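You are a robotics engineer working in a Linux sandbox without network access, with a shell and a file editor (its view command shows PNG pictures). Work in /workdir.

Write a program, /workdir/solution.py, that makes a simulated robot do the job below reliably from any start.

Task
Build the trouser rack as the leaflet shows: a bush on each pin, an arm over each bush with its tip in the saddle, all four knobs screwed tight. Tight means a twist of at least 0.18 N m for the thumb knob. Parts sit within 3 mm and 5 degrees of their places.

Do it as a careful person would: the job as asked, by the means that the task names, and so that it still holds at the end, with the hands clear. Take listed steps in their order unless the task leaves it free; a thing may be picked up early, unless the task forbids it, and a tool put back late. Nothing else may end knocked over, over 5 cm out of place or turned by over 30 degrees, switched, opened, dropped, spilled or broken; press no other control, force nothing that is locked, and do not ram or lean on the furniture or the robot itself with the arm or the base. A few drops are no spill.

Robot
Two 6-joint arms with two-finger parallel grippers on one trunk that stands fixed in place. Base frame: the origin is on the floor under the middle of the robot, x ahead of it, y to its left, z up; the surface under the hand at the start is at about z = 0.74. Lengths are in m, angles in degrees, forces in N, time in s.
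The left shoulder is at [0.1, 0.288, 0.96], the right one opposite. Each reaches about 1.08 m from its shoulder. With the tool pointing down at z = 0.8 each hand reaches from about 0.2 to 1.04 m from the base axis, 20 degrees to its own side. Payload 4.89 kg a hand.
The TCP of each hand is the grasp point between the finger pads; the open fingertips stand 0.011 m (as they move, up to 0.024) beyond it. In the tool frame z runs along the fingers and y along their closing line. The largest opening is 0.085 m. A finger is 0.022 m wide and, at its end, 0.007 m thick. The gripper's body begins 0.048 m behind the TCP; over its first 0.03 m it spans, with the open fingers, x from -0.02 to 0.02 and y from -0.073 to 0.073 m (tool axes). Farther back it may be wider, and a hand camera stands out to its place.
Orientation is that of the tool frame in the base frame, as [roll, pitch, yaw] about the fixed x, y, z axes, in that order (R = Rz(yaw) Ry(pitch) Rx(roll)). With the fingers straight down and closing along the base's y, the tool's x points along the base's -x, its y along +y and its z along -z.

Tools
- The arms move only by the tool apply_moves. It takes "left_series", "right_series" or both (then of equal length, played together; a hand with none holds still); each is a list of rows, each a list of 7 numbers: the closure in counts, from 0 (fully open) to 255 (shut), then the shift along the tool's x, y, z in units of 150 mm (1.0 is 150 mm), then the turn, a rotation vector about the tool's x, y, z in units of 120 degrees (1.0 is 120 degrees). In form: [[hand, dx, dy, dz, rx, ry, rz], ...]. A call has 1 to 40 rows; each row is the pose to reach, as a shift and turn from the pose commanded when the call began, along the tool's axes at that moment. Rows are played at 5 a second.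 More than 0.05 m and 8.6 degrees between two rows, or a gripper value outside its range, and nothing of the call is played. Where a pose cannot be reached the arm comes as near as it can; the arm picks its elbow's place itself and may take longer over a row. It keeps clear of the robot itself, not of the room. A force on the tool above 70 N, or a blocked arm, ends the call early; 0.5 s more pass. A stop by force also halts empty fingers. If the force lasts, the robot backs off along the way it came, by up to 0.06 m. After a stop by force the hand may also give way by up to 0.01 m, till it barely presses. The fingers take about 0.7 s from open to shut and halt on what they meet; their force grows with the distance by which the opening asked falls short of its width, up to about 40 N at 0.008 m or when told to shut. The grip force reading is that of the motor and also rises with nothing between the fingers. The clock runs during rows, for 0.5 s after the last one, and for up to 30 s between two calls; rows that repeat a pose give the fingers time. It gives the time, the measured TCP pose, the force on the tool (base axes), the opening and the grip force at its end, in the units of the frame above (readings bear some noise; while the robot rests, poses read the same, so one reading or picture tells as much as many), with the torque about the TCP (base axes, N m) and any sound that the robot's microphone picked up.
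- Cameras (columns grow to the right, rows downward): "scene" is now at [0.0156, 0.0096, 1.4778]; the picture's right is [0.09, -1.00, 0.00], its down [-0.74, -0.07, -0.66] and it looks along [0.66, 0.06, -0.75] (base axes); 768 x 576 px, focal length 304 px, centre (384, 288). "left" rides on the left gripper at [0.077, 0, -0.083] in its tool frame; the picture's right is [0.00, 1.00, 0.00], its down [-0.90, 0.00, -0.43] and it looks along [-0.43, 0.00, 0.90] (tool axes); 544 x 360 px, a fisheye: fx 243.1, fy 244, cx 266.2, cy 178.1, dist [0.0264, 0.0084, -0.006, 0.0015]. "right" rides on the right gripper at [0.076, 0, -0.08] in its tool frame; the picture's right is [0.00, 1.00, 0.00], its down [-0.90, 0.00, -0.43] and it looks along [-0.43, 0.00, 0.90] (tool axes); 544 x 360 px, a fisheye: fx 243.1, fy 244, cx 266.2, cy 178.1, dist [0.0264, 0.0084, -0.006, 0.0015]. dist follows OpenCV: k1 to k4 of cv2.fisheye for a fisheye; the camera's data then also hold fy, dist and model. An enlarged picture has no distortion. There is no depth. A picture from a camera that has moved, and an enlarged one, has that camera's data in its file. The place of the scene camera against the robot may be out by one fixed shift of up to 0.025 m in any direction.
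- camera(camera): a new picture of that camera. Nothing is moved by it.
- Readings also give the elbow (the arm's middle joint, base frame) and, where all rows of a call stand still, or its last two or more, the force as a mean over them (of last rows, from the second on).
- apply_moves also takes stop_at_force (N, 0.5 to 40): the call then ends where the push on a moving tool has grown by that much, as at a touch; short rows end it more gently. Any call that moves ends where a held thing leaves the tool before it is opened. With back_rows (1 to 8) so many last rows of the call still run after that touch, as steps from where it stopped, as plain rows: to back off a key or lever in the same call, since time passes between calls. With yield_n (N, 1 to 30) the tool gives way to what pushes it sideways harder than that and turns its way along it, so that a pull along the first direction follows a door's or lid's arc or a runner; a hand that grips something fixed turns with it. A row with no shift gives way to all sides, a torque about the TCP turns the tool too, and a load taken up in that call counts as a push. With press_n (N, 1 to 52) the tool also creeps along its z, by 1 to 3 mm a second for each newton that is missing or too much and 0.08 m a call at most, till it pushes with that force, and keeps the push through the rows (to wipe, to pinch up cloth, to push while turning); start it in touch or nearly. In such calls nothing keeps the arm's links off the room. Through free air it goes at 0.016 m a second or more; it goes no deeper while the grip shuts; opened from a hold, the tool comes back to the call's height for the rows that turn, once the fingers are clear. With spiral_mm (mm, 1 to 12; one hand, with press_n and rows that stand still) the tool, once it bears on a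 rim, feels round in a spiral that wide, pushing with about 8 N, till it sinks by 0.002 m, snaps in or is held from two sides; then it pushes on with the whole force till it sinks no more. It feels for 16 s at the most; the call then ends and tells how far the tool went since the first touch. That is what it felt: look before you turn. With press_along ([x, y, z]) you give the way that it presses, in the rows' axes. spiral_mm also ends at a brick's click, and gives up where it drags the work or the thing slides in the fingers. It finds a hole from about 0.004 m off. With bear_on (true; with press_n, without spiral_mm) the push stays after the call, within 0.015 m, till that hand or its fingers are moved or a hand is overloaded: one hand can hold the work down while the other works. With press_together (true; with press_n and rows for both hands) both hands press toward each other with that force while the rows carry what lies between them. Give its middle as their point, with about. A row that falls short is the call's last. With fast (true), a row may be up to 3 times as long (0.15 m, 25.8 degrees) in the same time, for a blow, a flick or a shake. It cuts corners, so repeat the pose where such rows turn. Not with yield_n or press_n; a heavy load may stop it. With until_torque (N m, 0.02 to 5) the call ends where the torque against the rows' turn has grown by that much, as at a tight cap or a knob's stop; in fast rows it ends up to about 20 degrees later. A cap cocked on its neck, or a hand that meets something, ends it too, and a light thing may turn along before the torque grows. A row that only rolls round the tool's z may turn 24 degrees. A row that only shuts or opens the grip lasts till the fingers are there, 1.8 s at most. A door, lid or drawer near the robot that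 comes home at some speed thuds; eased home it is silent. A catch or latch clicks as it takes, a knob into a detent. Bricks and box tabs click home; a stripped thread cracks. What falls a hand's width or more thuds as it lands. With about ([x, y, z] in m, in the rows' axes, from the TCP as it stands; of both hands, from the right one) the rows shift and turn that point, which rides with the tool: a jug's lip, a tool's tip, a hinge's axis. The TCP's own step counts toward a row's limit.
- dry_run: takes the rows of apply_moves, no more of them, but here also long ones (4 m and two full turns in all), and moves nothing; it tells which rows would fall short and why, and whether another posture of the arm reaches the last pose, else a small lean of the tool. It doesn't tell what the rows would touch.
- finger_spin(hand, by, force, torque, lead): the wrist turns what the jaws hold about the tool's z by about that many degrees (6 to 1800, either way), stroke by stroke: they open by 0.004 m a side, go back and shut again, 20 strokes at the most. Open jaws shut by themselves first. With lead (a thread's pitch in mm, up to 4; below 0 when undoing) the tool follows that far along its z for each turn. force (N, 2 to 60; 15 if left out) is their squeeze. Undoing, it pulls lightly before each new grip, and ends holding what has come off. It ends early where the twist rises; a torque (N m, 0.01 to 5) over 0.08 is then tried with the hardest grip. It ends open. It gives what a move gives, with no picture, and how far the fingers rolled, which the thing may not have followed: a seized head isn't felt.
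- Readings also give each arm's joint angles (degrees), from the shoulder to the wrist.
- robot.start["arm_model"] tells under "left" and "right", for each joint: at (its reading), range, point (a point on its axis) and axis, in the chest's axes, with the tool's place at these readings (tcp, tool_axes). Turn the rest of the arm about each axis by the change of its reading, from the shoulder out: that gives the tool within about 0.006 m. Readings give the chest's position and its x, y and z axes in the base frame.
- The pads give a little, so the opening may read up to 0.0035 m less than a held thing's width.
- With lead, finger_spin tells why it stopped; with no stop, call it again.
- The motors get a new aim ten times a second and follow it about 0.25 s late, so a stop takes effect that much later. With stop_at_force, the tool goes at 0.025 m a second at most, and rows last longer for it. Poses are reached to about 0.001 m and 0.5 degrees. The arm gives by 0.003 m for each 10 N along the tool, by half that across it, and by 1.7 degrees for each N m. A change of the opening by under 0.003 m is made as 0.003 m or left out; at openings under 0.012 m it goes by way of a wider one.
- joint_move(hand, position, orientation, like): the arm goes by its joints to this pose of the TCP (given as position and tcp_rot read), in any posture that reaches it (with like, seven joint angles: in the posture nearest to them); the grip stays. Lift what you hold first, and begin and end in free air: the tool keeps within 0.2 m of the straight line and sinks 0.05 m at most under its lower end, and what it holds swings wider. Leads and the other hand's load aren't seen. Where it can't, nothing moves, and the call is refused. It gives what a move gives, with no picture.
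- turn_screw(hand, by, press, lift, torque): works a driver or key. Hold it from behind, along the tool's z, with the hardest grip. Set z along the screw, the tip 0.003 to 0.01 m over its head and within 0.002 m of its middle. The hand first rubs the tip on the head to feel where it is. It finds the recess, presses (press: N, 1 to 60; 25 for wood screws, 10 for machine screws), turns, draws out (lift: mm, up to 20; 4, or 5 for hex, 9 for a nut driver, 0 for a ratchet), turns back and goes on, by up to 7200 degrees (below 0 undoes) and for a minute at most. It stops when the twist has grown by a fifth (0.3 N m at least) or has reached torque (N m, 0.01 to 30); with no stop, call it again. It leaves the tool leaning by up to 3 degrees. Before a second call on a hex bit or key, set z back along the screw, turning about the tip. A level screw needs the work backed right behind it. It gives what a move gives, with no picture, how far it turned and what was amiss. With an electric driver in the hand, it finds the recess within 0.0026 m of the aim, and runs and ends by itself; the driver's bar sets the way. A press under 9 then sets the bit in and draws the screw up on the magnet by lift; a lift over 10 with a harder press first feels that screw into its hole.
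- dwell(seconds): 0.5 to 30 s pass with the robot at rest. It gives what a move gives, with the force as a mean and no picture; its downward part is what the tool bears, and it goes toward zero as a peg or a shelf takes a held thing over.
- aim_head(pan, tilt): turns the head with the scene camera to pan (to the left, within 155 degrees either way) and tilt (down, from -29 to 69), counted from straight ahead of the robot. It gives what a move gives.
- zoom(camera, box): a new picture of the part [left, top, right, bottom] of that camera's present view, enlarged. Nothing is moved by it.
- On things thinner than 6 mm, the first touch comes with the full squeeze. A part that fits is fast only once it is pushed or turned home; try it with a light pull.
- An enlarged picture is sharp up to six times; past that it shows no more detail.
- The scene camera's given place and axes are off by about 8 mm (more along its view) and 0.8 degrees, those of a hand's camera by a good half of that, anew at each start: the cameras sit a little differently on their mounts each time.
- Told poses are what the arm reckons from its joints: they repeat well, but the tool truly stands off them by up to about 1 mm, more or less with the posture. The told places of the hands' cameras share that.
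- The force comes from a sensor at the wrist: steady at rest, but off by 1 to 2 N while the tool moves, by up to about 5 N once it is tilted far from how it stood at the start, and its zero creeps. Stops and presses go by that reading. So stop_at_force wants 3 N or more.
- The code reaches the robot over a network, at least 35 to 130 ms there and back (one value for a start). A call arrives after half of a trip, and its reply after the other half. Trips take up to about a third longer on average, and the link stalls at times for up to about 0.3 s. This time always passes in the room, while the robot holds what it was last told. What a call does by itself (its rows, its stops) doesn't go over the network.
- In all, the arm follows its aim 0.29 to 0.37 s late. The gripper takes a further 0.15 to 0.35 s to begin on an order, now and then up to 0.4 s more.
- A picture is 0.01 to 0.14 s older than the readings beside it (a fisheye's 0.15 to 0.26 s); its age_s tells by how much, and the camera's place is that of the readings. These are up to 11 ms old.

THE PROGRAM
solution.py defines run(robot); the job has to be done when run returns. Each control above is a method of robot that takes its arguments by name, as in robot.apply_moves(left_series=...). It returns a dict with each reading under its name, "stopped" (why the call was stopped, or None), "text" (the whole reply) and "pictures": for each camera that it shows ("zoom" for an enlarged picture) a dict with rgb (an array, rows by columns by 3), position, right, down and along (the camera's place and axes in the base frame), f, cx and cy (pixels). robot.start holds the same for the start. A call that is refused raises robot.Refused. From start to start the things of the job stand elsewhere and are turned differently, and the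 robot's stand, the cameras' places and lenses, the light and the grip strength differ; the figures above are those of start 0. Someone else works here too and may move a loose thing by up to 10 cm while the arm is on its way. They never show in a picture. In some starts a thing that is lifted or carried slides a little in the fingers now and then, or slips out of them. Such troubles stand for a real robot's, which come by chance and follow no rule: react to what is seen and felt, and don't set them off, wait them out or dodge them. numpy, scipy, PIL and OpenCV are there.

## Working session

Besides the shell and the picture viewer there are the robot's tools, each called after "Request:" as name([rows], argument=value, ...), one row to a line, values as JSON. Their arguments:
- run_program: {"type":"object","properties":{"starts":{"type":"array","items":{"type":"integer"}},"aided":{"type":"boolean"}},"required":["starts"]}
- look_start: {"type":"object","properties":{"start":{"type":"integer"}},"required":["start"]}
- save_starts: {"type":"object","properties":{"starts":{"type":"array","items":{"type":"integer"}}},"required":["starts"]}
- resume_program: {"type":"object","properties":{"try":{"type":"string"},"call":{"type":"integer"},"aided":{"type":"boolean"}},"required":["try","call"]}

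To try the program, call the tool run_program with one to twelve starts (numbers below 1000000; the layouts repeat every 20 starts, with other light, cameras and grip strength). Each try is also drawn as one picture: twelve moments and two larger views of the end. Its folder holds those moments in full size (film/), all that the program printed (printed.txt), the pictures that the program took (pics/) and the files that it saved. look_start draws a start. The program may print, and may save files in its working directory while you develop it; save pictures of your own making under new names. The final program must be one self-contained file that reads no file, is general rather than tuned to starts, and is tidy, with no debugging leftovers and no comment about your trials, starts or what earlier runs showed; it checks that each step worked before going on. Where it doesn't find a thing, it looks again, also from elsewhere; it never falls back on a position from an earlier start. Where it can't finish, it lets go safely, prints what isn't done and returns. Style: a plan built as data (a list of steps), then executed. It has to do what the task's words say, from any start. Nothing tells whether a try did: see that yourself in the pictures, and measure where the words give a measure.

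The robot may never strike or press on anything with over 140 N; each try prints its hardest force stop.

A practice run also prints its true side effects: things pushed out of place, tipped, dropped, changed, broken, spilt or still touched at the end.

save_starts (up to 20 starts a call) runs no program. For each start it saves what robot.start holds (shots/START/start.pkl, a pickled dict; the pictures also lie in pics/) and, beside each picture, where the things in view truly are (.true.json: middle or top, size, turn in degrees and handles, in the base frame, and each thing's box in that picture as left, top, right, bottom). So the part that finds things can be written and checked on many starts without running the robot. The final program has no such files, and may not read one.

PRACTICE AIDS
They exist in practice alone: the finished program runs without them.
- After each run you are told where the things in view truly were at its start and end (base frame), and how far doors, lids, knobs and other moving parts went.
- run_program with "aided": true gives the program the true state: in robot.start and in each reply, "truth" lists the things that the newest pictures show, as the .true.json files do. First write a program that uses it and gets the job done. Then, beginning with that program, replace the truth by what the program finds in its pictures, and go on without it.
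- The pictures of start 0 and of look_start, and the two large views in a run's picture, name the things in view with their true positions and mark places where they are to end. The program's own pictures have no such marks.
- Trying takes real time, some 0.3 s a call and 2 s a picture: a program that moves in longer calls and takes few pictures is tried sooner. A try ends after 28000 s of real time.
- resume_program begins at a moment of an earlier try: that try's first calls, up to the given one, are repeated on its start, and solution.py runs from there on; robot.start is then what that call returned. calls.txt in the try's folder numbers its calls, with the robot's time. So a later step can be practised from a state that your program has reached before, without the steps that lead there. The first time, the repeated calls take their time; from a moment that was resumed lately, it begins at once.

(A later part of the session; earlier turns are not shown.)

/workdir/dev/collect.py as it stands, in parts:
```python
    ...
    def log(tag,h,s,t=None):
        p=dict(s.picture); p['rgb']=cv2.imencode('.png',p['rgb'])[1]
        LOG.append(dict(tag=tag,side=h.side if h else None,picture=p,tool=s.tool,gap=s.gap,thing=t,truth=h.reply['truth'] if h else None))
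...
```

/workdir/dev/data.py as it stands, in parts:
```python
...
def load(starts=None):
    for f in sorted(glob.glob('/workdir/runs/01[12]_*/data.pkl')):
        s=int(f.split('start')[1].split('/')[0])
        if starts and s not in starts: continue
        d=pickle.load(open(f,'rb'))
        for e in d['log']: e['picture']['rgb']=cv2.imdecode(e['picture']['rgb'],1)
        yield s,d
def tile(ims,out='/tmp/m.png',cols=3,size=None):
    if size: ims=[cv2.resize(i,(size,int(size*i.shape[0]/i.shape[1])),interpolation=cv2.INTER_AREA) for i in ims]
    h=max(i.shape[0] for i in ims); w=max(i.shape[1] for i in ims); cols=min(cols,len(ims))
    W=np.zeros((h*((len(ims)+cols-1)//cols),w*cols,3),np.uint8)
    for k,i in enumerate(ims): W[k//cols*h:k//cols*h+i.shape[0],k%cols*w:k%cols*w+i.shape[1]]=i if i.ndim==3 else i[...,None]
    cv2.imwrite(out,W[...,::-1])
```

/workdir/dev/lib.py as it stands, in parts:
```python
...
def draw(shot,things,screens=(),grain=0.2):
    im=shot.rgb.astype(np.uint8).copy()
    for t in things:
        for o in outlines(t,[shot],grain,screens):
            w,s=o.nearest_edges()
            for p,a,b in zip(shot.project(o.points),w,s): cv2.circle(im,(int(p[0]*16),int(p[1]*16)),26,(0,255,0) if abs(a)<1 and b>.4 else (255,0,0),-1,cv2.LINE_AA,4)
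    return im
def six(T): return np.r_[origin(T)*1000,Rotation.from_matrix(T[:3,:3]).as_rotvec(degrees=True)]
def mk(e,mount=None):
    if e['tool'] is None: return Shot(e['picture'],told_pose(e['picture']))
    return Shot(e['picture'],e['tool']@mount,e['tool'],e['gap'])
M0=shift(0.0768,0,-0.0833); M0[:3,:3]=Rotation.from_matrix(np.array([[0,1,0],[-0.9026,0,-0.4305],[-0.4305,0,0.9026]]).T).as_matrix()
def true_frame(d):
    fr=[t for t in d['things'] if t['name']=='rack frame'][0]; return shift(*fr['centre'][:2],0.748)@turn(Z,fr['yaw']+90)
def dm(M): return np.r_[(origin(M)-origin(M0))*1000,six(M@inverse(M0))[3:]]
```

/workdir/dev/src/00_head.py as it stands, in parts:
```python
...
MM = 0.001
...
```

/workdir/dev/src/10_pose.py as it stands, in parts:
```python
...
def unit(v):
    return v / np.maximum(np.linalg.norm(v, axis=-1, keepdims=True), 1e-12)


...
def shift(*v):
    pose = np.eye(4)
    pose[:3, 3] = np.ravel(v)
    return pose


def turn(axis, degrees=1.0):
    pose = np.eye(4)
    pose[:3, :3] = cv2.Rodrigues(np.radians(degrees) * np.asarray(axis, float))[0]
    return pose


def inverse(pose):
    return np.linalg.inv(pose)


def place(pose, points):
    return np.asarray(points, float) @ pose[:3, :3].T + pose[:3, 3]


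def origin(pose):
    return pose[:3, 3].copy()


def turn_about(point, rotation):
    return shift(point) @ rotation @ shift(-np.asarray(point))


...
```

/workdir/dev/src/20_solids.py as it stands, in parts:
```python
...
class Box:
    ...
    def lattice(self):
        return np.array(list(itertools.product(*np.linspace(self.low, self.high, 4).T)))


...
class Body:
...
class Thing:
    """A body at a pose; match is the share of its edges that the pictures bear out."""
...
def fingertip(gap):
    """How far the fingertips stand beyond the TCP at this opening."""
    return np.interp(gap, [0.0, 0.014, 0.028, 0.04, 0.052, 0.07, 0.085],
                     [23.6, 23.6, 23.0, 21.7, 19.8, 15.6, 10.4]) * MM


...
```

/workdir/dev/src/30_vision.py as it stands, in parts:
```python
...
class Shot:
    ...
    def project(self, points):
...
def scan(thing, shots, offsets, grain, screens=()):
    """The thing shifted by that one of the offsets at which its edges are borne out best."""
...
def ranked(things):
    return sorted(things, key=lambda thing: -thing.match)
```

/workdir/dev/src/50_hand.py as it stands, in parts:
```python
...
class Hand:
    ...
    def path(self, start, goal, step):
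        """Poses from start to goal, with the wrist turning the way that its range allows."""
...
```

```bash
cd /workdir/dev; cat src/50_hand.py lib.py data.py t_cal.py; cat ../solution.py | tail -150
```

```text
# ---------------------------------------------------------------------------------------- hands

SHOULDER = np.array([0.06, 0.42, 0.96])     # where the left arm's first two axes cross
ARM_SPAN, ARM_OFFSET, WRIST_LINK, WRIST_TO_TCP = 0.812, 0.133, 0.1, 0.242
TWIST_LIMIT = 172.0
SHUT = 255


def counts(gap):
    return float(np.interp(gap, [0.0, 0.0133, 0.0285, 0.0525, 0.085], [SHUT, 215, 170, 100, 0]))


class Hand:
    """One arm with its gripper and camera."""

    def __init__(self, robot, side):
        self.robot, self.side = robot, side
        self.sign = 1 if side == "left" else -1
        self.reply = robot.start
        self.lens = robot.start["pictures"][side]
        self.mount = inverse(self.pose) @ told_pose(self.lens)
        self.aim, self.samples = self.pose, 1
        self.grip = 0

    def reading(self, name):
        return np.array(self.reply[f"{self.side}_{name}"], float)

    @property
    def pose(self):
        pose = shift(self.reading("position"))
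        pose[:3, :3] = Rotation.from_euler("xyz", self.reading("tcp_rot"), degrees=True).as_matrix()
        return pose

    @property
    def gap(self):
        return float(self.reading("finger_gap"))

    def posture(self, tool):
        """The reach left to spare and the last joint's twist with the tool at this pose."""
        wrist = place(tool, -WRIST_TO_TCP * Z) - SHOULDER * [1, self.sign, 1]
        aside = np.degrees(np.arcsin(min(1.0, ARM_OFFSET / np.hypot(*wrist[:2]))))
        across = turn(Z, heading(wrist) + self.sign * aside)[:3, 1]
        link = unit(np.cross(tool[:3, 2], across))
        spare = ARM_SPAN - np.linalg.norm(wrist - (wrist @ across) * across - WRIST_LINK * link)
        return spare, heading(-link @ tool[:3, :2])

    def reaches(self, tool):
        spare, twist = self.posture(tool)
        return spare > 0 and abs(twist) <= TWIST_LIMIT

    def path(self, start, goal, step):
        """Poses from start to goal, with the wrist turning the way that its range allows."""
        (yaw, lean), (end_yaw, end_lean) = yaw_and_lean(start), yaw_and_lean(goal)
        twist = self.posture(goal)[1] - self.posture(start)[1]
        sweep = twist + wrap(end_yaw - yaw - twist)
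        way = origin(goal) - origin(start)
        n = int(max(np.linalg.norm(way) / step, (abs(sweep) + distance(lean, end_lean)) / 8)) + 1
        return [tool_pose(origin(start) + k * way, yaw + k * sweep, lean + k * (end_lean - lean))
                for k in np.arange(1, n + 1) / n]

    def play(self, rows, **options):
        """Plays (closure, pose) rows and tells why they were stopped, if they were."""
        for first in range(0, len(rows), 40):
            series, back = [], inverse(self.aim)
            for self.grip, goal in rows[first:first + 40]:
                step = back @ goal
                spin = Rotation.from_matrix(step[:3, :3]).as_rotvec(degrees=True)
                series.append(np.r_[self.grip, origin(step) / 0.15, spin / 120].round(6).tolist())
            self.reply = self.robot.apply_moves(**{f"{self.side}_series": series}, **options)
            self.track(goal)
            if self.reply["stopped"]:
                return self.reply["stopped"]
        return None

    def track(self, goal):
        """Keeps the commanded pose, from which rows count, in step with the noisy readings."""
        error = inverse(goal) @ self.pose
        astray = self.reply["stopped"] or np.linalg.norm(origin(error)) > 3 * MM
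        self.samples = 1 if astray else min(self.samples + 1, 5)
        spin = Rotation.from_matrix(error[:3, :3]).as_rotvec(degrees=True)
        self.aim = goal @ shift(origin(error) / self.samples) @ turn(spin / self.samples)

    def move(self, *goals, step=0.04, rest=0, gap=None):
        """Goes through free air by way of these poses."""
        grip = self.grip if gap is None else counts(gap)
        poses = [pose for a, b in zip((self.aim,) + goals, goals) for pose in self.path(a, b, step)]
        stopped = self.play([(grip, pose) for pose in poses + poses[-1:] * rest])
        if stopped or distance(origin(self.pose), origin(goals[-1])) > 8 * MM:
            raise Failed(f"the {self.side} hand did not get to its place ({stopped or 'it fell short'})")

    def feel(self, goal, force):
        """Goes slowly toward the goal and tells whether it met something on the way."""
        poses = self.path(self.aim, goal, 4 * MM)
        return bool(self.play([(self.grip, pose) for pose in poses], stop_at_force=force))

    def set_gap(self, gap):
        self.play([(counts(gap), self.aim)])

    def zoom(self, box):
        picture = self.robot.zoom(camera=self.side, box=[int(v) for v in box])["pictures"]["zoom"]
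        return Shot(picture, self.pose @ self.mount, self.pose, self.gap)

    def look(self, point, radius):
        """An enlarged picture of what lies within this radius of the point."""
        return self.zoom(Shot(self.lens, self.pose @ self.mount).box_round(point, radius))

    def look_round(self):
        picture = self.robot.camera(camera=self.side)["pictures"][self.side]
        return Shot(picture, self.pose @ self.mount, self.pose, self.gap)


import os; os.environ['OMP_NUM_THREADS']=os.environ['OPENBLAS_NUM_THREADS']='1'
from data import *
import time
for _f in sorted(glob.glob('/workdir/dev/src/*.py')): exec(compile(open(_f).read(),_f,'exec'))
def draw(shot,things,screens=(),grain=0.2):
    im=shot.rgb.astype(np.uint8).copy()
    for t in things:
        for o in outlines(t,[shot],grain,screens):
            w,s=o.nearest_edges()
            for p,a,b in zip(shot.project(o.points),w,s): cv2.circle(im,(int(p[0]*16),int(p[1]*16)),26,(0,255,0) if abs(a)<1 and b>.4 else (255,0,0),-1,cv2.LINE_AA,4)
    return im
def six(T): return np.r_[origin(T)*1000,Rotation.from_matrix(T[:3,:3]).as_rotvec(degrees=True)]
def mk(e,mount=None):
    if e['tool'] is None: return Shot(e['picture'],told_pose(e['picture']))
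    return Shot(e['picture'],e['tool']@mount,e['tool'],e['gap'])
M0=shift(0.0768,0,-0.0833); M0[:3,:3]=Rotation.from_matrix(np.array([[0,1,0],[-0.9026,0,-0.4305],[-0.4305,0,0.9026]]).T).as_matrix()
def true_frame(d):
    fr=[t for t in d['things'] if t['name']=='rack frame'][0]; return shift(*fr['centre'][:2],0.748)@turn(Z,fr['yaw']+90)
def dm(M): return np.r_[(origin(M)-origin(M0))*1000,six(M@inverse(M0))[3:]]
import glob,pickle,cv2,numpy as np
np.set_printoptions(precision=2,suppress=True,linewidth=200)
def load(starts=None):
    for f in sorted(glob.glob('/workdir/runs/01[12]_*/data.pkl')):
        s=int(f.split('start')[1].split('/')[0])
        if starts and s not in starts: continue
        d=pickle.load(open(f,'rb'))
        for e in d['log']: e['picture']['rgb']=cv2.imdecode(e['picture']['rgb'],1)
        yield s,d
def tile(ims,out='/tmp/m.png',cols=3,size=None):
    if size: ims=[cv2.resize(i,(size,int(size*i.shape[0]/i.shape[1])),interpolation=cv2.INTER_AREA) for i in ims]
    h=max(i.shape[0] for i in ims); w=max(i.shape[1] for i in ims); cols=min(cols,len(ims))
    W=np.zeros((h*((len(ims)+cols-1)//cols),w*cols,3),np.uint8)
    for k,i in enumerate(ims): W[k//cols*h:k//cols*h+i.shape[0],k%cols*w:k%cols*w+i.shape[1]]=i if i.ndim==3 else i[...,None]
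    cv2.imwrite(out,W[...,::-1])
from lib import *
from scipy.optimize import least_squares
ims=[]; out={}
for s,d in load():
  for side in ('left','right'):
    g=lambda t:[e for e in d['log'] if e['tag']==t and e['side']==side]
    t0=time.time(); M=M0.copy(); F=Thing(FRAME,true_frame(d))
    def fing(e,M,first):
        sh=mk(e,M); G=sh.screens.pop()
        if first: G=scan(G,[sh],lattice((10,10,10),1.25),1.0)
        G=fit(G,[sh],(5,5,5,0,0,.5),(1,.5,.25,.12) if first else (.25,.12)); return inverse(G.pose)@e['tool']@M,G,sh
    for k in range(2):
        M,G,sh=fing(g('fing')[0],M,k==0)
        e=g('calhi')[0]; hi=mk(e,M); F=fit(F,[hi],(10,10,10,2,2,2),(3,1.5,.7) if k==0 else (1.4,.7))
        fix=turn_about(hi.eye,turn(swing(F.axis,Z))); M=inverse(e['tool'])@fix@hi.camera; F=F.moved(fix)
    M,G,sh=fing(g('fing')[0],M,0); M2,G2,sh2=fing(g('fing')[1],M,0)
    Fs=[fit(F,[mk(e,M)],(10,10,10,2,2,2),(2,1.4,.7)) for e in g('calhi')]
    inC=[inverse(e['tool']@M)@f.pose for e,f in zip(g('calhi'),Fs)]
    mm=lambda x:shift(x[0]*MM,x[1]*MM,0)@turn_about([0,0,.02],turn([x[2],x[3],0]))@M
    def res(x):
        a=np.array([six(inverse(F.pose)@e['tool']@mm(x)@c) for e,c in zip(g('calhi'),inC)]); return ((a-a.mean(0))*[1,1,1,3,3,3]).ravel()
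    r=least_squares(res,np.zeros(4))
    print(s,side[0],dm(M),'%.2f %.2f %.2f'%(G.match,G2.match,F.match),'half-open',(place(M2@inverse(M),[0,0,.02])-[0,0,.02])*1000,'motion',r.x,'%.2f'%r.fun.std(),'z %.1f'%(Fs[0].pose[2,3]*1000),'%.1fs'%(time.time()-t0))
    out[s,side]=M
    if s in(4,7) and side=='left': ims+=[draw(sh,[G]),draw(sh2,[G2]),draw(mk(e,M),[Fs[0]])]
pickle.dump(out,open('mounts.pkl','wb')); tile(ims)
    return float(np.interp(gap, [0.0, 0.0133, 0.0285, 0.0525, 0.085], [SHUT, 215, 170, 100, 0]))


class Hand:
    """One arm with its gripper and camera."""

    def __init__(self, robot, side):
        self.robot, self.side = robot, side
        self.sign = 1 if side == "left" else -1
        self.reply = robot.start
        self.lens = robot.start["pictures"][side]
        self.mount = inverse(self.pose) @ told_pose(self.lens)
        self.aim, self.samples = self.pose, 1
        self.grip = 0

    def reading(self, name):
        return np.array(self.reply[f"{self.side}_{name}"], float)

    @property
    def pose(self):
        pose = shift(self.reading("position"))
        pose[:3, :3] = Rotation.from_euler("xyz", self.reading("tcp_rot"), degrees=True).as_matrix()
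        return pose

    @property
    def gap(self):
        return float(self.reading("finger_gap"))

    def posture(self, tool):
        """The reach left to spare and the last joint's twist with the tool at this pose."""
        wrist = place(tool, -WRIST_TO_TCP * Z) - SHOULDER * [1, self.sign, 1]
        aside = np.degrees(np.arcsin(min(1.0, ARM_OFFSET / np.hypot(*wrist[:2]))))
        across = turn(Z, heading(wrist) + self.sign * aside)[:3, 1]
        link = unit(np.cross(tool[:3, 2], across))
        spare = ARM_SPAN - np.linalg.norm(wrist - (wrist @ across) * across - WRIST_LINK * link)
        return spare, heading(-link @ tool[:3, :2])

    def reaches(self, tool):
        spare, twist = self.posture(tool)
        return spare > 0 and abs(twist) <= TWIST_LIMIT

    def path(self, start, goal, step):
        """Poses from start to goal, with the wrist turning the way that its range allows."""
        (yaw, lean), (end_yaw, end_lean) = yaw_and_lean(start), yaw_and_lean(goal)
        twist = self.posture(goal)[1] - self.posture(start)[1]
        sweep = twist + wrap(end_yaw - yaw - twist)
        way = origin(goal) - origin(start)
        n = int(max(np.linalg.norm(way) / step, (abs(sweep) + distance(lean, end_lean)) / 8)) + 1
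        return [tool_pose(origin(start) + k * way, yaw + k * sweep, lean + k * (end_lean - lean))
                for k in np.arange(1, n + 1) / n]

    def play(self, rows, **options):
        """Plays (closure, pose) rows and tells why they were stopped, if they were."""
        for first in range(0, len(rows), 40):
            series, back = [], inverse(self.aim)
            for self.grip, goal in rows[first:first + 40]:
                step = back @ goal
                spin = Rotation.from_matrix(step[:3, :3]).as_rotvec(degrees=True)
                series.append(np.r_[self.grip, origin(step) / 0.15, spin / 120].round(6).tolist())
            self.reply = self.robot.apply_moves(**{f"{self.side}_series": series}, **options)
            self.track(goal)
            if self.reply["stopped"]:
                return self.reply["stopped"]
        return None

    def track(self, goal):
        """Keeps the commanded pose, from which rows count, in step with the noisy readings."""
        error = inverse(goal) @ self.pose
        astray = self.reply["stopped"] or np.linalg.norm(origin(error)) > 3 * MM
        self.samples = 1 if astray else min(self.samples + 1, 5)
        spin = Rotation.from_matrix(error[:3, :3]).as_rotvec(degrees=True)
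        self.aim = goal @ shift(origin(error) / self.samples) @ turn(spin / self.samples)

    def move(self, *goals, step=0.04, rest=0, gap=None):
        """Goes through free air by way of these poses."""
        grip = self.grip if gap is None else counts(gap)
        poses = [pose for a, b in zip((self.aim,) + goals, goals) for pose in self.path(a, b, step)]
        stopped = self.play([(grip, pose) for pose in poses + poses[-1:] * rest])
        if stopped or distance(origin(self.pose), origin(goals[-1])) > 8 * MM:
            raise Failed(f"the {self.side} hand did not get to its place ({stopped or 'it fell short'})")

    def feel(self, goal, force):
        """Goes slowly toward the goal and tells whether it met something on the way."""
        poses = self.path(self.aim, goal, 4 * MM)
        return bool(self.play([(self.grip, pose) for pose in poses], stop_at_force=force))

    def set_gap(self, gap):
        self.play([(counts(gap), self.aim)])

    def zoom(self, box):
        picture = self.robot.zoom(camera=self.side, box=[int(v) for v in box])["pictures"]["zoom"]
        return Shot(picture, self.pose @ self.mount, self.pose, self.gap)

    def look(self, point, radius):
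        """An enlarged picture of what lies within this radius of the point."""
        return self.zoom(Shot(self.lens, self.pose @ self.mount).box_round(point, radius))

    def look_round(self):
        picture = self.robot.camera(camera=self.side)["pictures"][self.side]
        return Shot(picture, self.pose @ self.mount, self.pose, self.gap)


import pickle
def run(robot):
    LOG=[]; T={}
    def note(r):
        for t in r.get('truth',[]):
            if 'size' in t and not any(n==t['name'] and distance(c,t['centre'])<0.01 for n,c in T): T[(t['name'],tuple(t['centre']))]=t
    def log(tag,h,s,t=None):
        p=dict(s.picture); p['rgb']=cv2.imencode('.png',p['rgb'])[1]
        LOG.append(dict(tag=tag,side=h.side if h else None,picture=p,tool=s.tool,gap=s.gap,thing=t,truth=h.reply['truth'] if h else None))
    note(robot.start)
    H=[Hand(robot,s) for s in ('left','right')]
    park=lambda h:h.move(tool_pose([0.45,0.5*h.sign,1.02]),gap=0.085)
    for h in H: park(h)
    fr=[t for t in T.values() if t['name']=='rack frame'][0]; fy=fr['yaw']+90
    F=shift(*fr['centre'][:2],0.748)@turn(Z,fy)
    sc=robot.camera(camera='scene')['pictures']['scene']; sc=Shot(sc,told_pose(sc)); log('scene',None,sc)
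    for y in (0,):
        b=sc.project(place(F,[[x,y+dy,0] for x in(-.22,.22) for dy in(-.52,.52)])); b=np.clip(np.r_[b.min(0),b.max(0)],0,[768,576,768,576])
        r=robot.zoom(camera='scene',box=[int(v) for v in b]); note(r); p=r['pictures']['zoom']; log('scenez',None,Shot(p,told_pose(p)))
    WIDE=[110,0,422,290]
    def go(h,P,yaw=0,gap=None):
        g=tool_pose(P,yaw)
        while h.posture(g)[0]<0.003: g=shift(-.005,0,0)@g
        h.move(g,rest=2,gap=gap)
    for h in H:
        s=h.sign
        for yaw in (0,70,-70):
            go(h,place(F,[-0.02,0.02*s,0.17]),yaw); log('calhi',h,h.zoom(WIDE))
        go(h,place(F,[-0.06,0.0,0.09]),fy); log('fing',h,h.zoom([130,170,402,330]))
        h.move(h.aim,gap=0.0285,rest=5); log('fing',h,h.look(place(h.pose,[0,0,0.01]),0.035))
        for x in (-0.083,0.077):
            go(h,place(F,[x,0.33*s,0.24]),gap=0.085); log('survey',h,h.zoom([100,0,432,240])); log('surveyraw',h,h.look_round())
        for k,t in sorted(T.items()):
            c=np.array(t['centre']); c[2]=0.748
            if place(inverse(F),c)[1]*s<0: continue
            if t['name'] in('nylon bush','thumb knob'):
                gap=0.03 if 'bush' in t['name'] else 0.042
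                for d,yaw in (([.015,.045,.09],0),([.015,-.045,.09],0),([0,0,.07],60*s)):
                    go(h,c+d,yaw,gap); log(t['name'].split()[1],h,h.look(c+[0,0,.008],0.035),t)
            if t['name']=='trouser arm':
                a=turn(Z,t['yaw']+90)[:3,0]; e=c+0.1355*a; yaw=(t['yaw']+180)%180-90; b=turn(Z,yaw)[:3,0]
                go(h,c+[0,0,.17],yaw,0.085); log('armwide',h,h.zoom([130,0,402,272]),t)
                for d in ([.0,.045,.09],[.0,-.045,.09]):
                    go(h,e+d+[0,0,0.04*(place(inverse(F),e)[0]>0.18)],yaw,0.085); log('eye',h,h.look(e-0.015*a+[0,0,.01],0.045),t)
        for y in (0.135,0.045):
            go(h,place(F,[0.147,(y+0.045)*s,0.104]),fy,0.028); log('pinwide',h,h.zoom([130,10,402,282])); log('pin',h,h.look(place(F,[.132,y*s,.042]),0.035),y*s)
        note(h.reply); h.move(shift(0,0,0.1)@h.aim); park(h)
    pickle.dump(dict(log=LOG,things=list(T.values())),open('data.pkl','wb'))
```

View /workdir/start0/pics/000_scene.png

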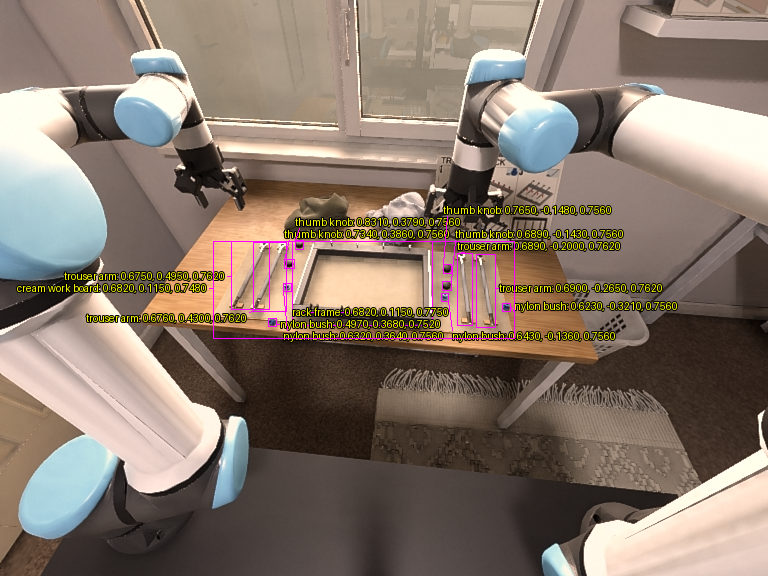

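```bash
cd /workdir/dev; cat > /tmp/v.py <<'E'
import sys; sys.path.insert(0,'/workdir/dev')
from lib import *
ims=[]
for s,d in load([7]):
    g=lambda t:[e for e in d['log'] if e['tag']==t and e['side'] in('left',None)]
    ims=[g('scenez')[0],g('calhi')[0],g('fing')[1],g('survey')[0],g('survey')[1],g('pinwide')[0],g('pin')[0],g('bush')[0],g('knob')[2],g('armwide')[0],g('eye')[0],g('surveyraw')[0]]
tile([e['picture']['rgb'] for e in ims],cols=4,size=450)
E
python3 /tmp/v.py
```

```text
(no output)
```

View /tmp/m.png

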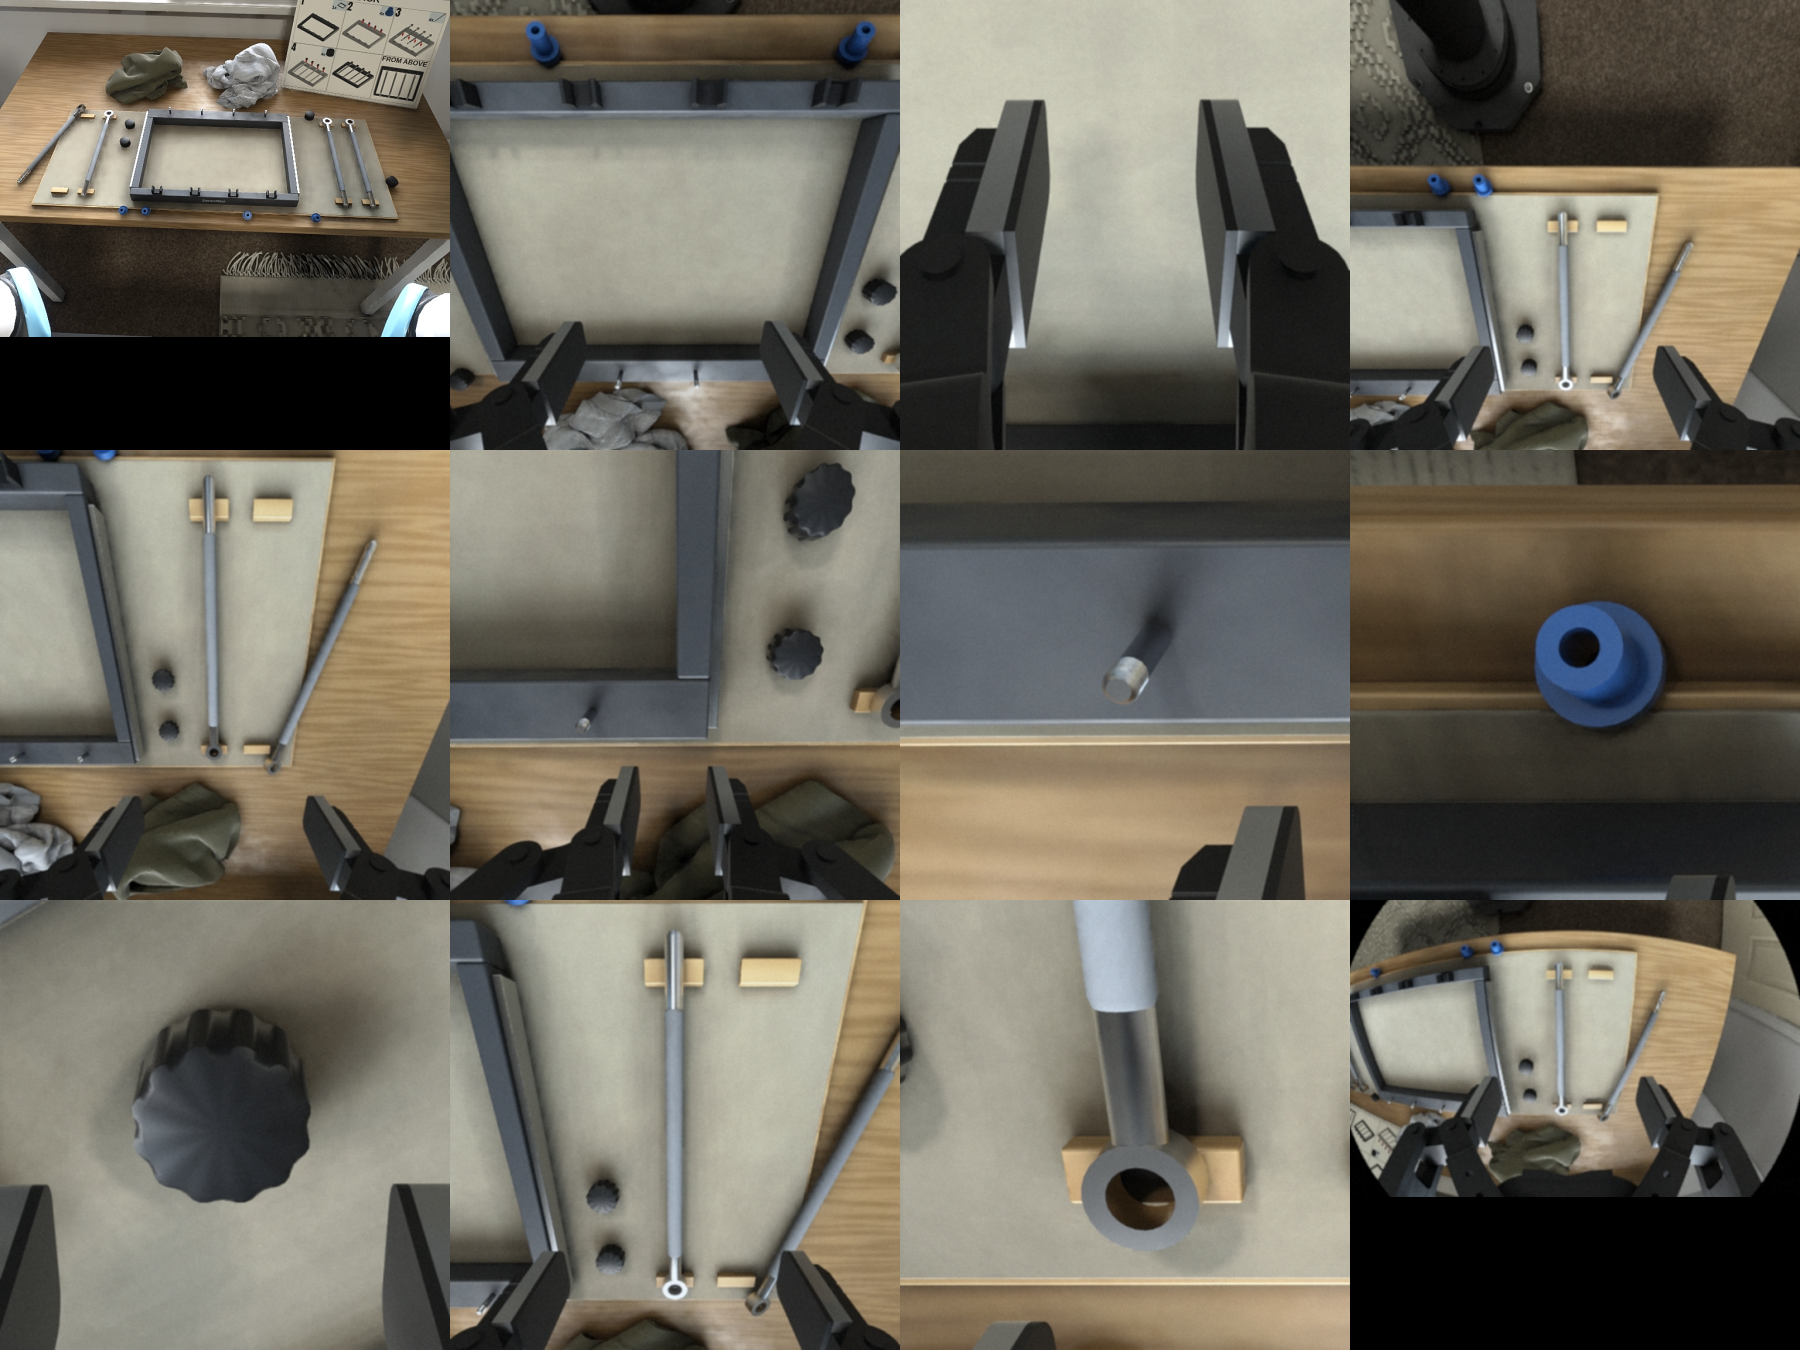

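```bash
cd /workdir/dev; cat > /tmp/v.py <<'E'
import sys; sys.path.insert(0,'/workdir/dev')
from lib import *
L=pickle.load(open('/workdir/runs/006_start0/log.pkl','rb'))
print([(i,e['tag']) for i,e in enumerate(L)])
ims=[]
for e in L:
    im=e['pic']['rgb']
    if im.shape[0]==544:
        im=im.copy(); cv2.putText(im,e['tag'],(5,30),0,1,(255,255,0),2); ims.append(im)
print(len(ims))
tile(ims[:20],cols=5,size=360)
E
python3 /tmp/v.py
```

```text
[(0, 'pre'), (1, 'at'), (2, 'held'), (3, 'over'), (4, 'down'), (5, 'after'), (6, 'pre'), (7, 'held'), (8, 'held'), (9, 'over'), (10, 'over'), (11, 'down'), (12, 'spiral'), (13, 'after'), (14, 'pre'), (15, 'at'), (16, 'held'), (17, 'over'), (18, 'down'), (19, 'spin'), (20, 'spin'), (21, 'spin'), (22, 'after')]
23
```

View /tmp/m.png

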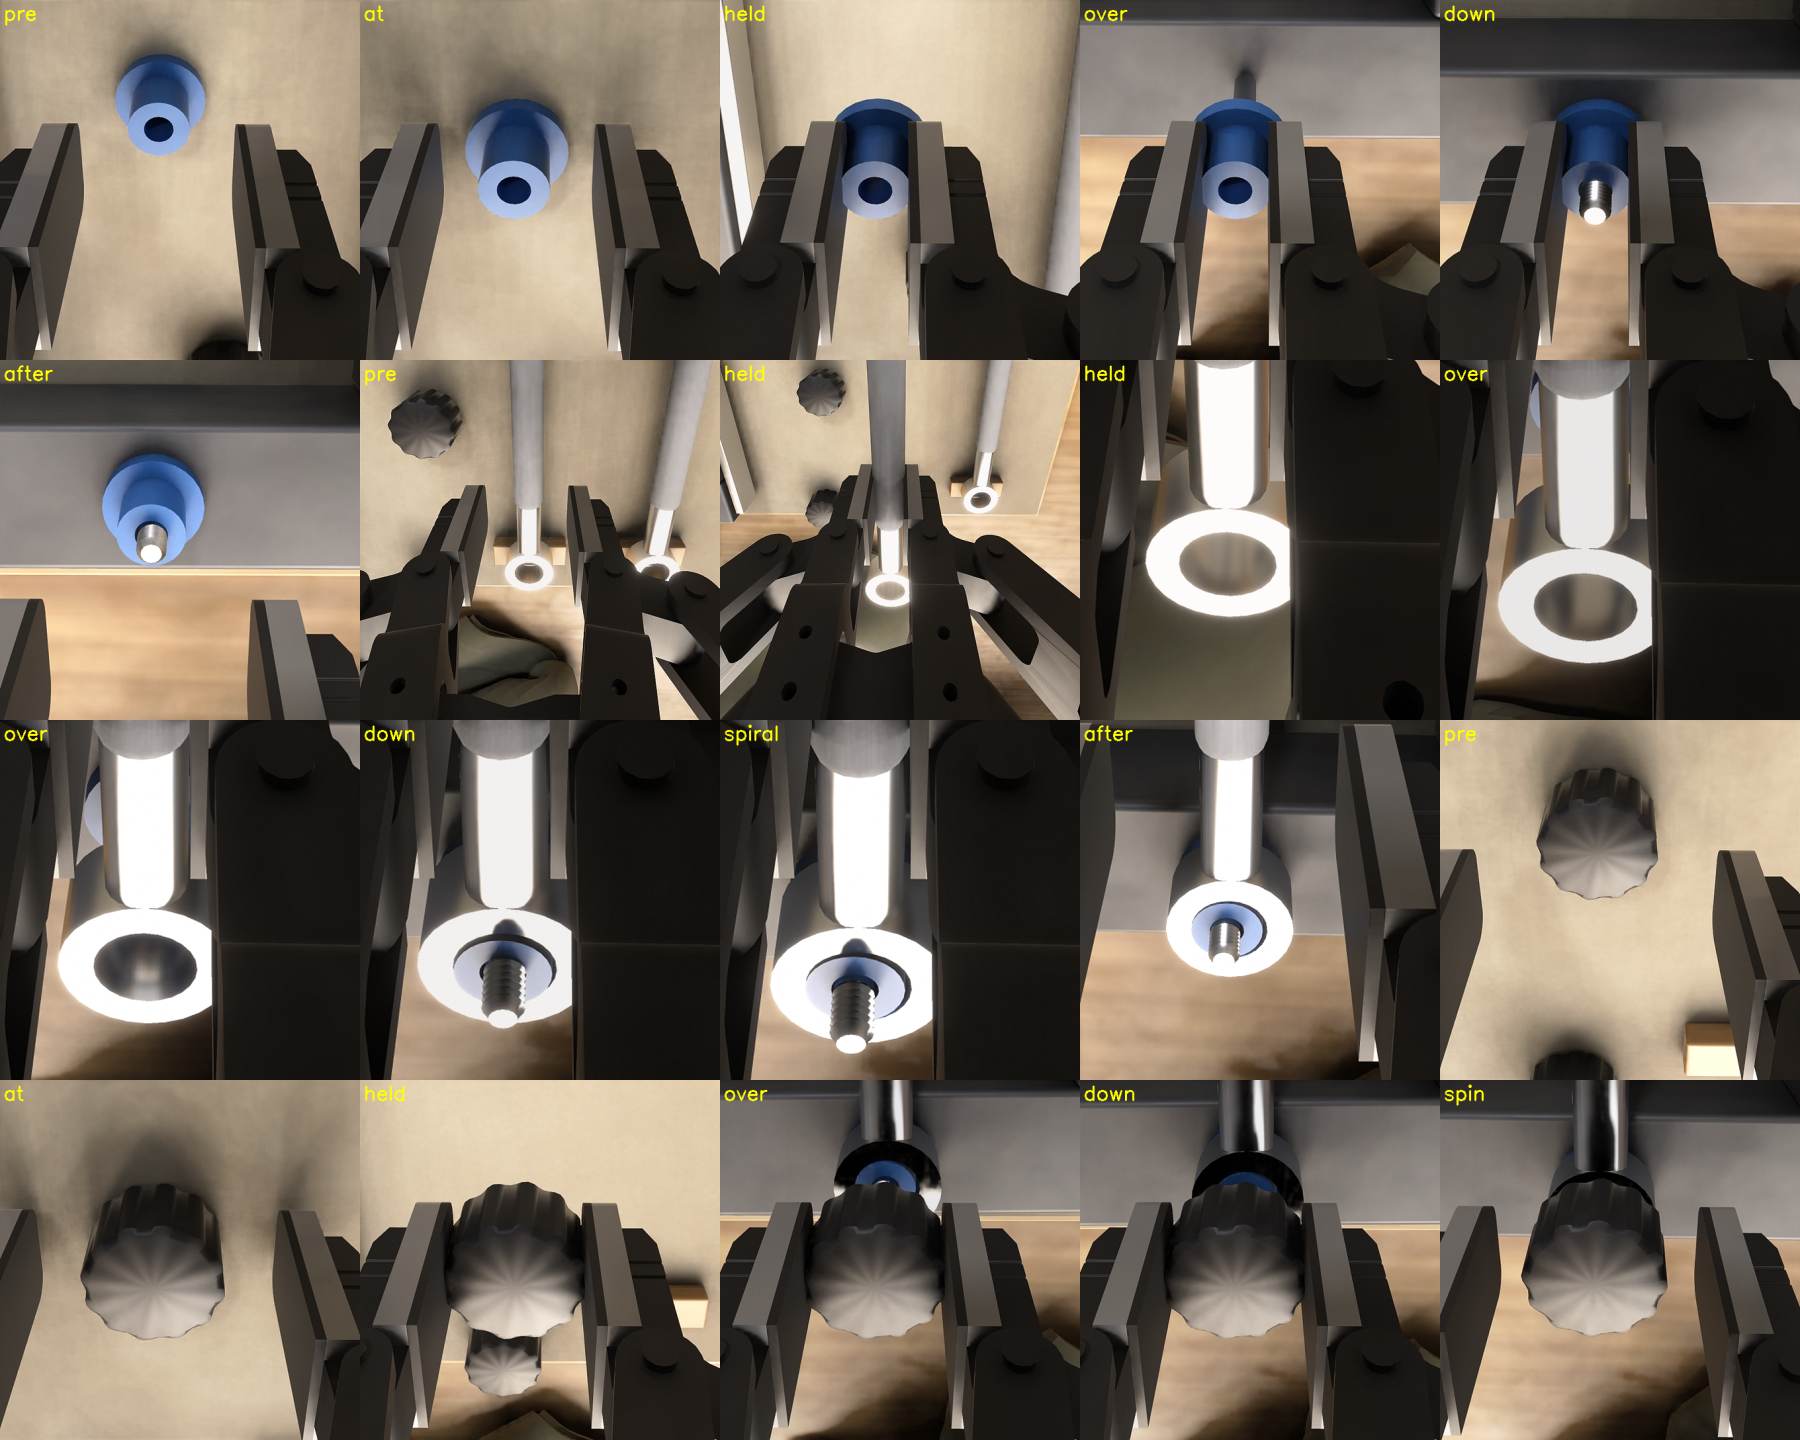

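```bash
cd /workdir/dev; cat > t_cal.py <<'E'
from lib import *
from scipy.optimize import least_squares
def pads(gap):
    y, z = gap / 2 / MM, fingertip(gap) / MM
    S=[]
    for s in (-1,1):
        S+=[Box((11,(y+6.6)*s,z-37),(11,(y+6.6)*s,z-4),(2,),1,solid=False),
            Box((-11,y*s,z-37),(-11,y*s,z-4),(2,),1,solid=False),
            Box((11,y*s,z-37.5),(11,(y+6.6)*s,z-37.5),(1,),.5,solid=False),
            Box((8.8,y*s,z),(8.8,(y+6.6)*s,z),(1,),.4,solid=False)]
    return Body('pads',(0,0,z),Box((0,0,-100),(1,1,-99)),*S)
ims=[]; out={}
for s,d in load():
  for side in ('left','right'):
    g=lambda t:[e for e in d['log'] if e['tag']==t and e['side']==side]
    t0=time.time(); M=M0.copy()
    e=g('fing')[1]; sh=mk(e,M); sh.screens=[]
    G=scan(Thing(pads(e['gap']),e['tool']),[sh],lattice((12,12,12),1.5),1.0)
    G=fit(G,[sh],(5,5,5,0,0,0),(1,.5,.25,.12)); M=inverse(G.pose)@e['tool']@M
    obs=[]
    B=g('bush')
    for k in range(0,len(B),3):
        t=B[k]['thing']; shots=[mk(e,M) for e in B[k:k+3]]
        c=np.array(t['centre'])
        H=[scan(Thing(BUSH,shift(c)@turn(Z,a)@turn(Y,tl)@shift(-BUSH.middle)),shots,lattice((4,4,4),1.3),0.8) for tl,a in [(0,0)]+[(28,a) for a in range(0,360,45)]]
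        b=fit(ranked(H)[0],shots,(4,4,4,20,20,0),(.8,.4,.2))
        if b.match<0.35: print('  skip',b.match); continue
        for e,s1 in zip(B[k:k+3],shots):
            f=fit(b,[s1],(1,1,1,.5,.5,0),(.4,.2,.1)); obs.append((k//3,e['tool'],place(inverse(e['tool']),f.middle),f.match,f))
    n=max(o[0] for o in obs)+1
    fix=lambda x:shift(x[:3]*MM)@turn_about([0,0,.02],turn(x[3:6]))
    def res(x):
        r=[x[:3]/[3,3,.2]*.1,x[3:6]/.5*.1]
        for k,T,p,m,f in obs:
            P0=np.mean([o[4].middle for o in obs if o[0]==k],0)+x[6+3*k:9+3*k]*MM
            dd=(place(inverse(T@fix(x)),P0)-p)/MM; u=unit(p-origin(M)); r.append(dd-0.8*(dd@u)*u)
        return np.concatenate(r)
    r=least_squares(res,np.zeros(6+3*n))
    dep=[]
    for k,T,p,m,f in obs:
        P0=np.mean([o[4].middle for o in obs if o[0]==k],0)+r.x[6+3*k:9+3*k]*MM; dep.append((place(inverse(T@fix(r.x)),P0)-p)@unit(p-origin(M))/MM)
    print(s,side[0],dm(M)[:3],'%.2f'%G.match,'corr',r.x[:6],'rms %.2f'%r.fun[6:].std(),'match %.2f'%np.mean([o[3] for o in obs]),'depth',np.array(dep))
    out[s,side]=fix(r.x)@M
pickle.dump(out,open('mounts.pkl','wb'))
E
python3 t_cal.py
```

```text
4 l [ 2.89  1.02 -7.81] 0.57 corr [ 0.57 -0.08  0.01  0.03 -0.16 -0.04] rms 0.07 match 0.68 depth [-0.25 -0.1  -0.4   0.03  0.02 -0.22]
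4 r [ 1.38 -6.51 -5.25] 0.67 corr [ 0.72  0.11 -0.   -0.36 -0.04  0.26] rms 0.07 match 0.79 depth [ 0.22 -0.28  0.08 -0.4  -0.39 -0.34]
1 l [-6.12  0.79  4.13] 0.83 corr [ 0.02  0.04  0.    0.12 -0.05 -0.44] rms 0.04 match 0.77 depth [-0.1  -0.05 -0.04  0.05 -0.02 -0.18]
1 r [-0.14  1.11 -1.44] 0.61 corr [ 0.11 -0.2  -0.    0.27  0.01 -0.47] rms 0.05 match 0.79 depth [ 0.3   0.3   0.22  0.14  0.23 -0.13]
13 l [ 2.49 -1.72  0.18] 0.69 corr [-0.11  0.13 -0.   -0.01 -0.14  0.5 ] rms 0.06 match 0.78 depth [-0.12  0.22  0.22 -0.28 -0.27 -0.42]
13 r [-5.11  1.68  0.9 ] 0.69 corr [ 0.72 -0.01 -0.   -0.14  0.07  0.05] rms 0.07 match 0.78 depth [ 0.21  0.07  0.12 -0.02  0.01  0.13]
14 l [-1.51  1.17  5.4 ] 0.79 corr [ 0.03  0.27 -0.   -0.07 -0.09 -0.29] rms 0.09 match 0.60 depth [ 0.2  -0.23 -0.12  0.01  0.32 -0.12]
14 r [-1.69  2.34 11.19] 0.73 corr [ 0.69  0.17 -0.   -0.02 -0.18 -0.4 ] rms 0.06 match 0.81 depth [-0.16 -0.48 -0.45 -0.3  -0.1  -0.22]
17 l [ 0.28 -0.71  6.68] 0.62 corr [ 0.21 -0.03  0.   -0.06  0.03  0.37] rms 0.07 match 0.79 depth [ 0.25  0.14  0.17 -0.21  0.24  0.12]
17 r [-3.98 -5.2   2.  ] 0.71 corr [-0.03 -0.33  0.    0.27  0.03 -0.09] rms 0.08 match 0.80 depth [0.31 0.25 0.27 0.16 0.42 0.34]
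5 l [-0.09  6.07 -3.89] 0.83 corr [ 0.13  0.11  0.   -0.04  0.02  0.01] rms 0.06 match 0.75 depth [0.09 0.09 0.2  0.1  0.04 0.01]
5 r [-0.53  1.88  3.15] 0.73 corr [ 0.52 -0.19 -0.    0.12 -0.03 -0.37] rms 0.05 match 0.82 depth [-0.34 -0.07 -0.01 -0.04 -0.32 -0.03]
7 l [-2.95  0.89 -2.26] 0.82 corr [ 0.06 -0.07 -0.01 -0.02  0.03  0.17] rms 0.06 match 0.71 depth [ 0.21  0.43  0.19 -0.04 -0.16 -0.09]
7 r [ 3.13  2.91 -5.13] 0.82 corr [-0.34 -0.1   0.    0.21 -0.09 -0.16] rms 0.04 match 0.80 depth [-0.13 -0.28 -0.26 -0.07  0.28  0.01]
8 l [ 4.78 -3.32  0.12] 0.77 corr [ 0.2   0.15 -0.   -0.18  0.06  0.13] rms 0.08 match 0.79 depth [ 0.44  0.28  0.24 -0.09  0.06  0.05]
8 r [ 1.18  0.71 -3.45] 0.84 corr [-0.01  0.11  0.    0.    0.05 -0.39] rms 0.06 match 0.78 depth [-0.17 -0.15 -0.15  0.16  0.02  0.26]
9 l [-3.62  0.85  4.6 ] 0.56 corr [ 0.84  0.33 -0.   -0.42  0.09 -0.2 ] rms 0.08 match 0.75 depth [ 0.25 -0.07  0.08  0.45  0.24  0.1 ]
9 r [ 6.06 -0.74  1.36] 0.59 corr [ 0.61 -0.15  0.    0.32 -0.01 -0.3 ] rms 0.02 match 0.75 depth [-0.1   0.1  -0.07 -0.2  -0.22 -0.03]
```

```bash
cd /workdir/dev
cat > t_pin.py <<'E'
from lib import *
MS=pickle.load(open('mounts.pkl','rb')); ims=[]
for s,d in load():
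  F=true_frame(d); row=[]
  for side in ('left','right'):
    for e in [e for e in d['log'] if e['tag']=='pin' and e['side']==side]:
        sh=mk(e,MS[s,side]); P=Thing(PIN,F@shift(.132,e['thing'],0))
        f=scan(P,[sh],lattice((10,10,0),.5),.3); m=f.match
        f=fit(f,[sh],(1,1,0,0,0,0),(.3,.15))
        row.append('%s %.2f %.2f'%(six(inverse(P.pose)@f.pose)[:2],m,f.match))
        c=sh.project(np.array([f.middle]))[0].astype(int); im=draw(sh,[f]); ims.append(im[c[1]-110:c[1]+70,c[0]-90:c[0]+90])
  print(s,*row)
tile(ims,cols=9)
E
python3 t_pin.py
```

```text
4 [-0.09 -0.19] 0.56 0.43 [-0.43 -0.08] 0.58 0.44 [-0.81 -0.1 ] 0.50 0.48 [-0.64  0.19] 0.56 0.51
1 [-0.28  0.63] 0.28 0.30 [-0.15  0.45] 0.31 0.39 [0.66 0.66] 0.52 0.41 [0.29 0.58] 0.60 0.53
13 [ 0.6  -0.28] 0.53 0.48 [ 0.45 -0.25] 0.54 0.44 [-0.81  0.29] 0.49 0.42 [-0.9   0.31] 0.54 0.50
14 [-1.1   1.26] 0.32 0.38 [-0.49  1.14] 0.35 0.30 [1.09 1.94] 0.56 0.54 [0.77 1.94] 0.51 0.47
17 [ 0.45 -0.35] 0.59 0.50 [ 1.15 -0.72] 0.59 0.49 [0.41 0.87] 0.59 0.53 [0.46 0.76] 0.62 0.59
5 [-0.48 -0.49] 0.57 0.49 [-0.78 -0.5 ] 0.56 0.48 [-1.01  0.22] 0.50 0.47 [-0.86 -0.05] 0.58 0.50
7 [-3.11  1.99] 0.33 0.28 [ 0.53 -0.22] 0.32 0.35 [0.67 0.08] 0.46 0.49 [0.71 0.06] 0.40 0.43
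8 [1.04 0.83] 0.58 0.54 [1.1  0.55] 0.59 0.56 [0.15 0.87] 0.53 0.41 [0.11 0.57] 0.57 0.47
9 [-1.65  0.92] 0.58 0.55 [-1.    0.89] 0.55 0.49 [0.48 1.13] 0.50 0.40 [-0.13  1.2 ] 0.60 0.50
```

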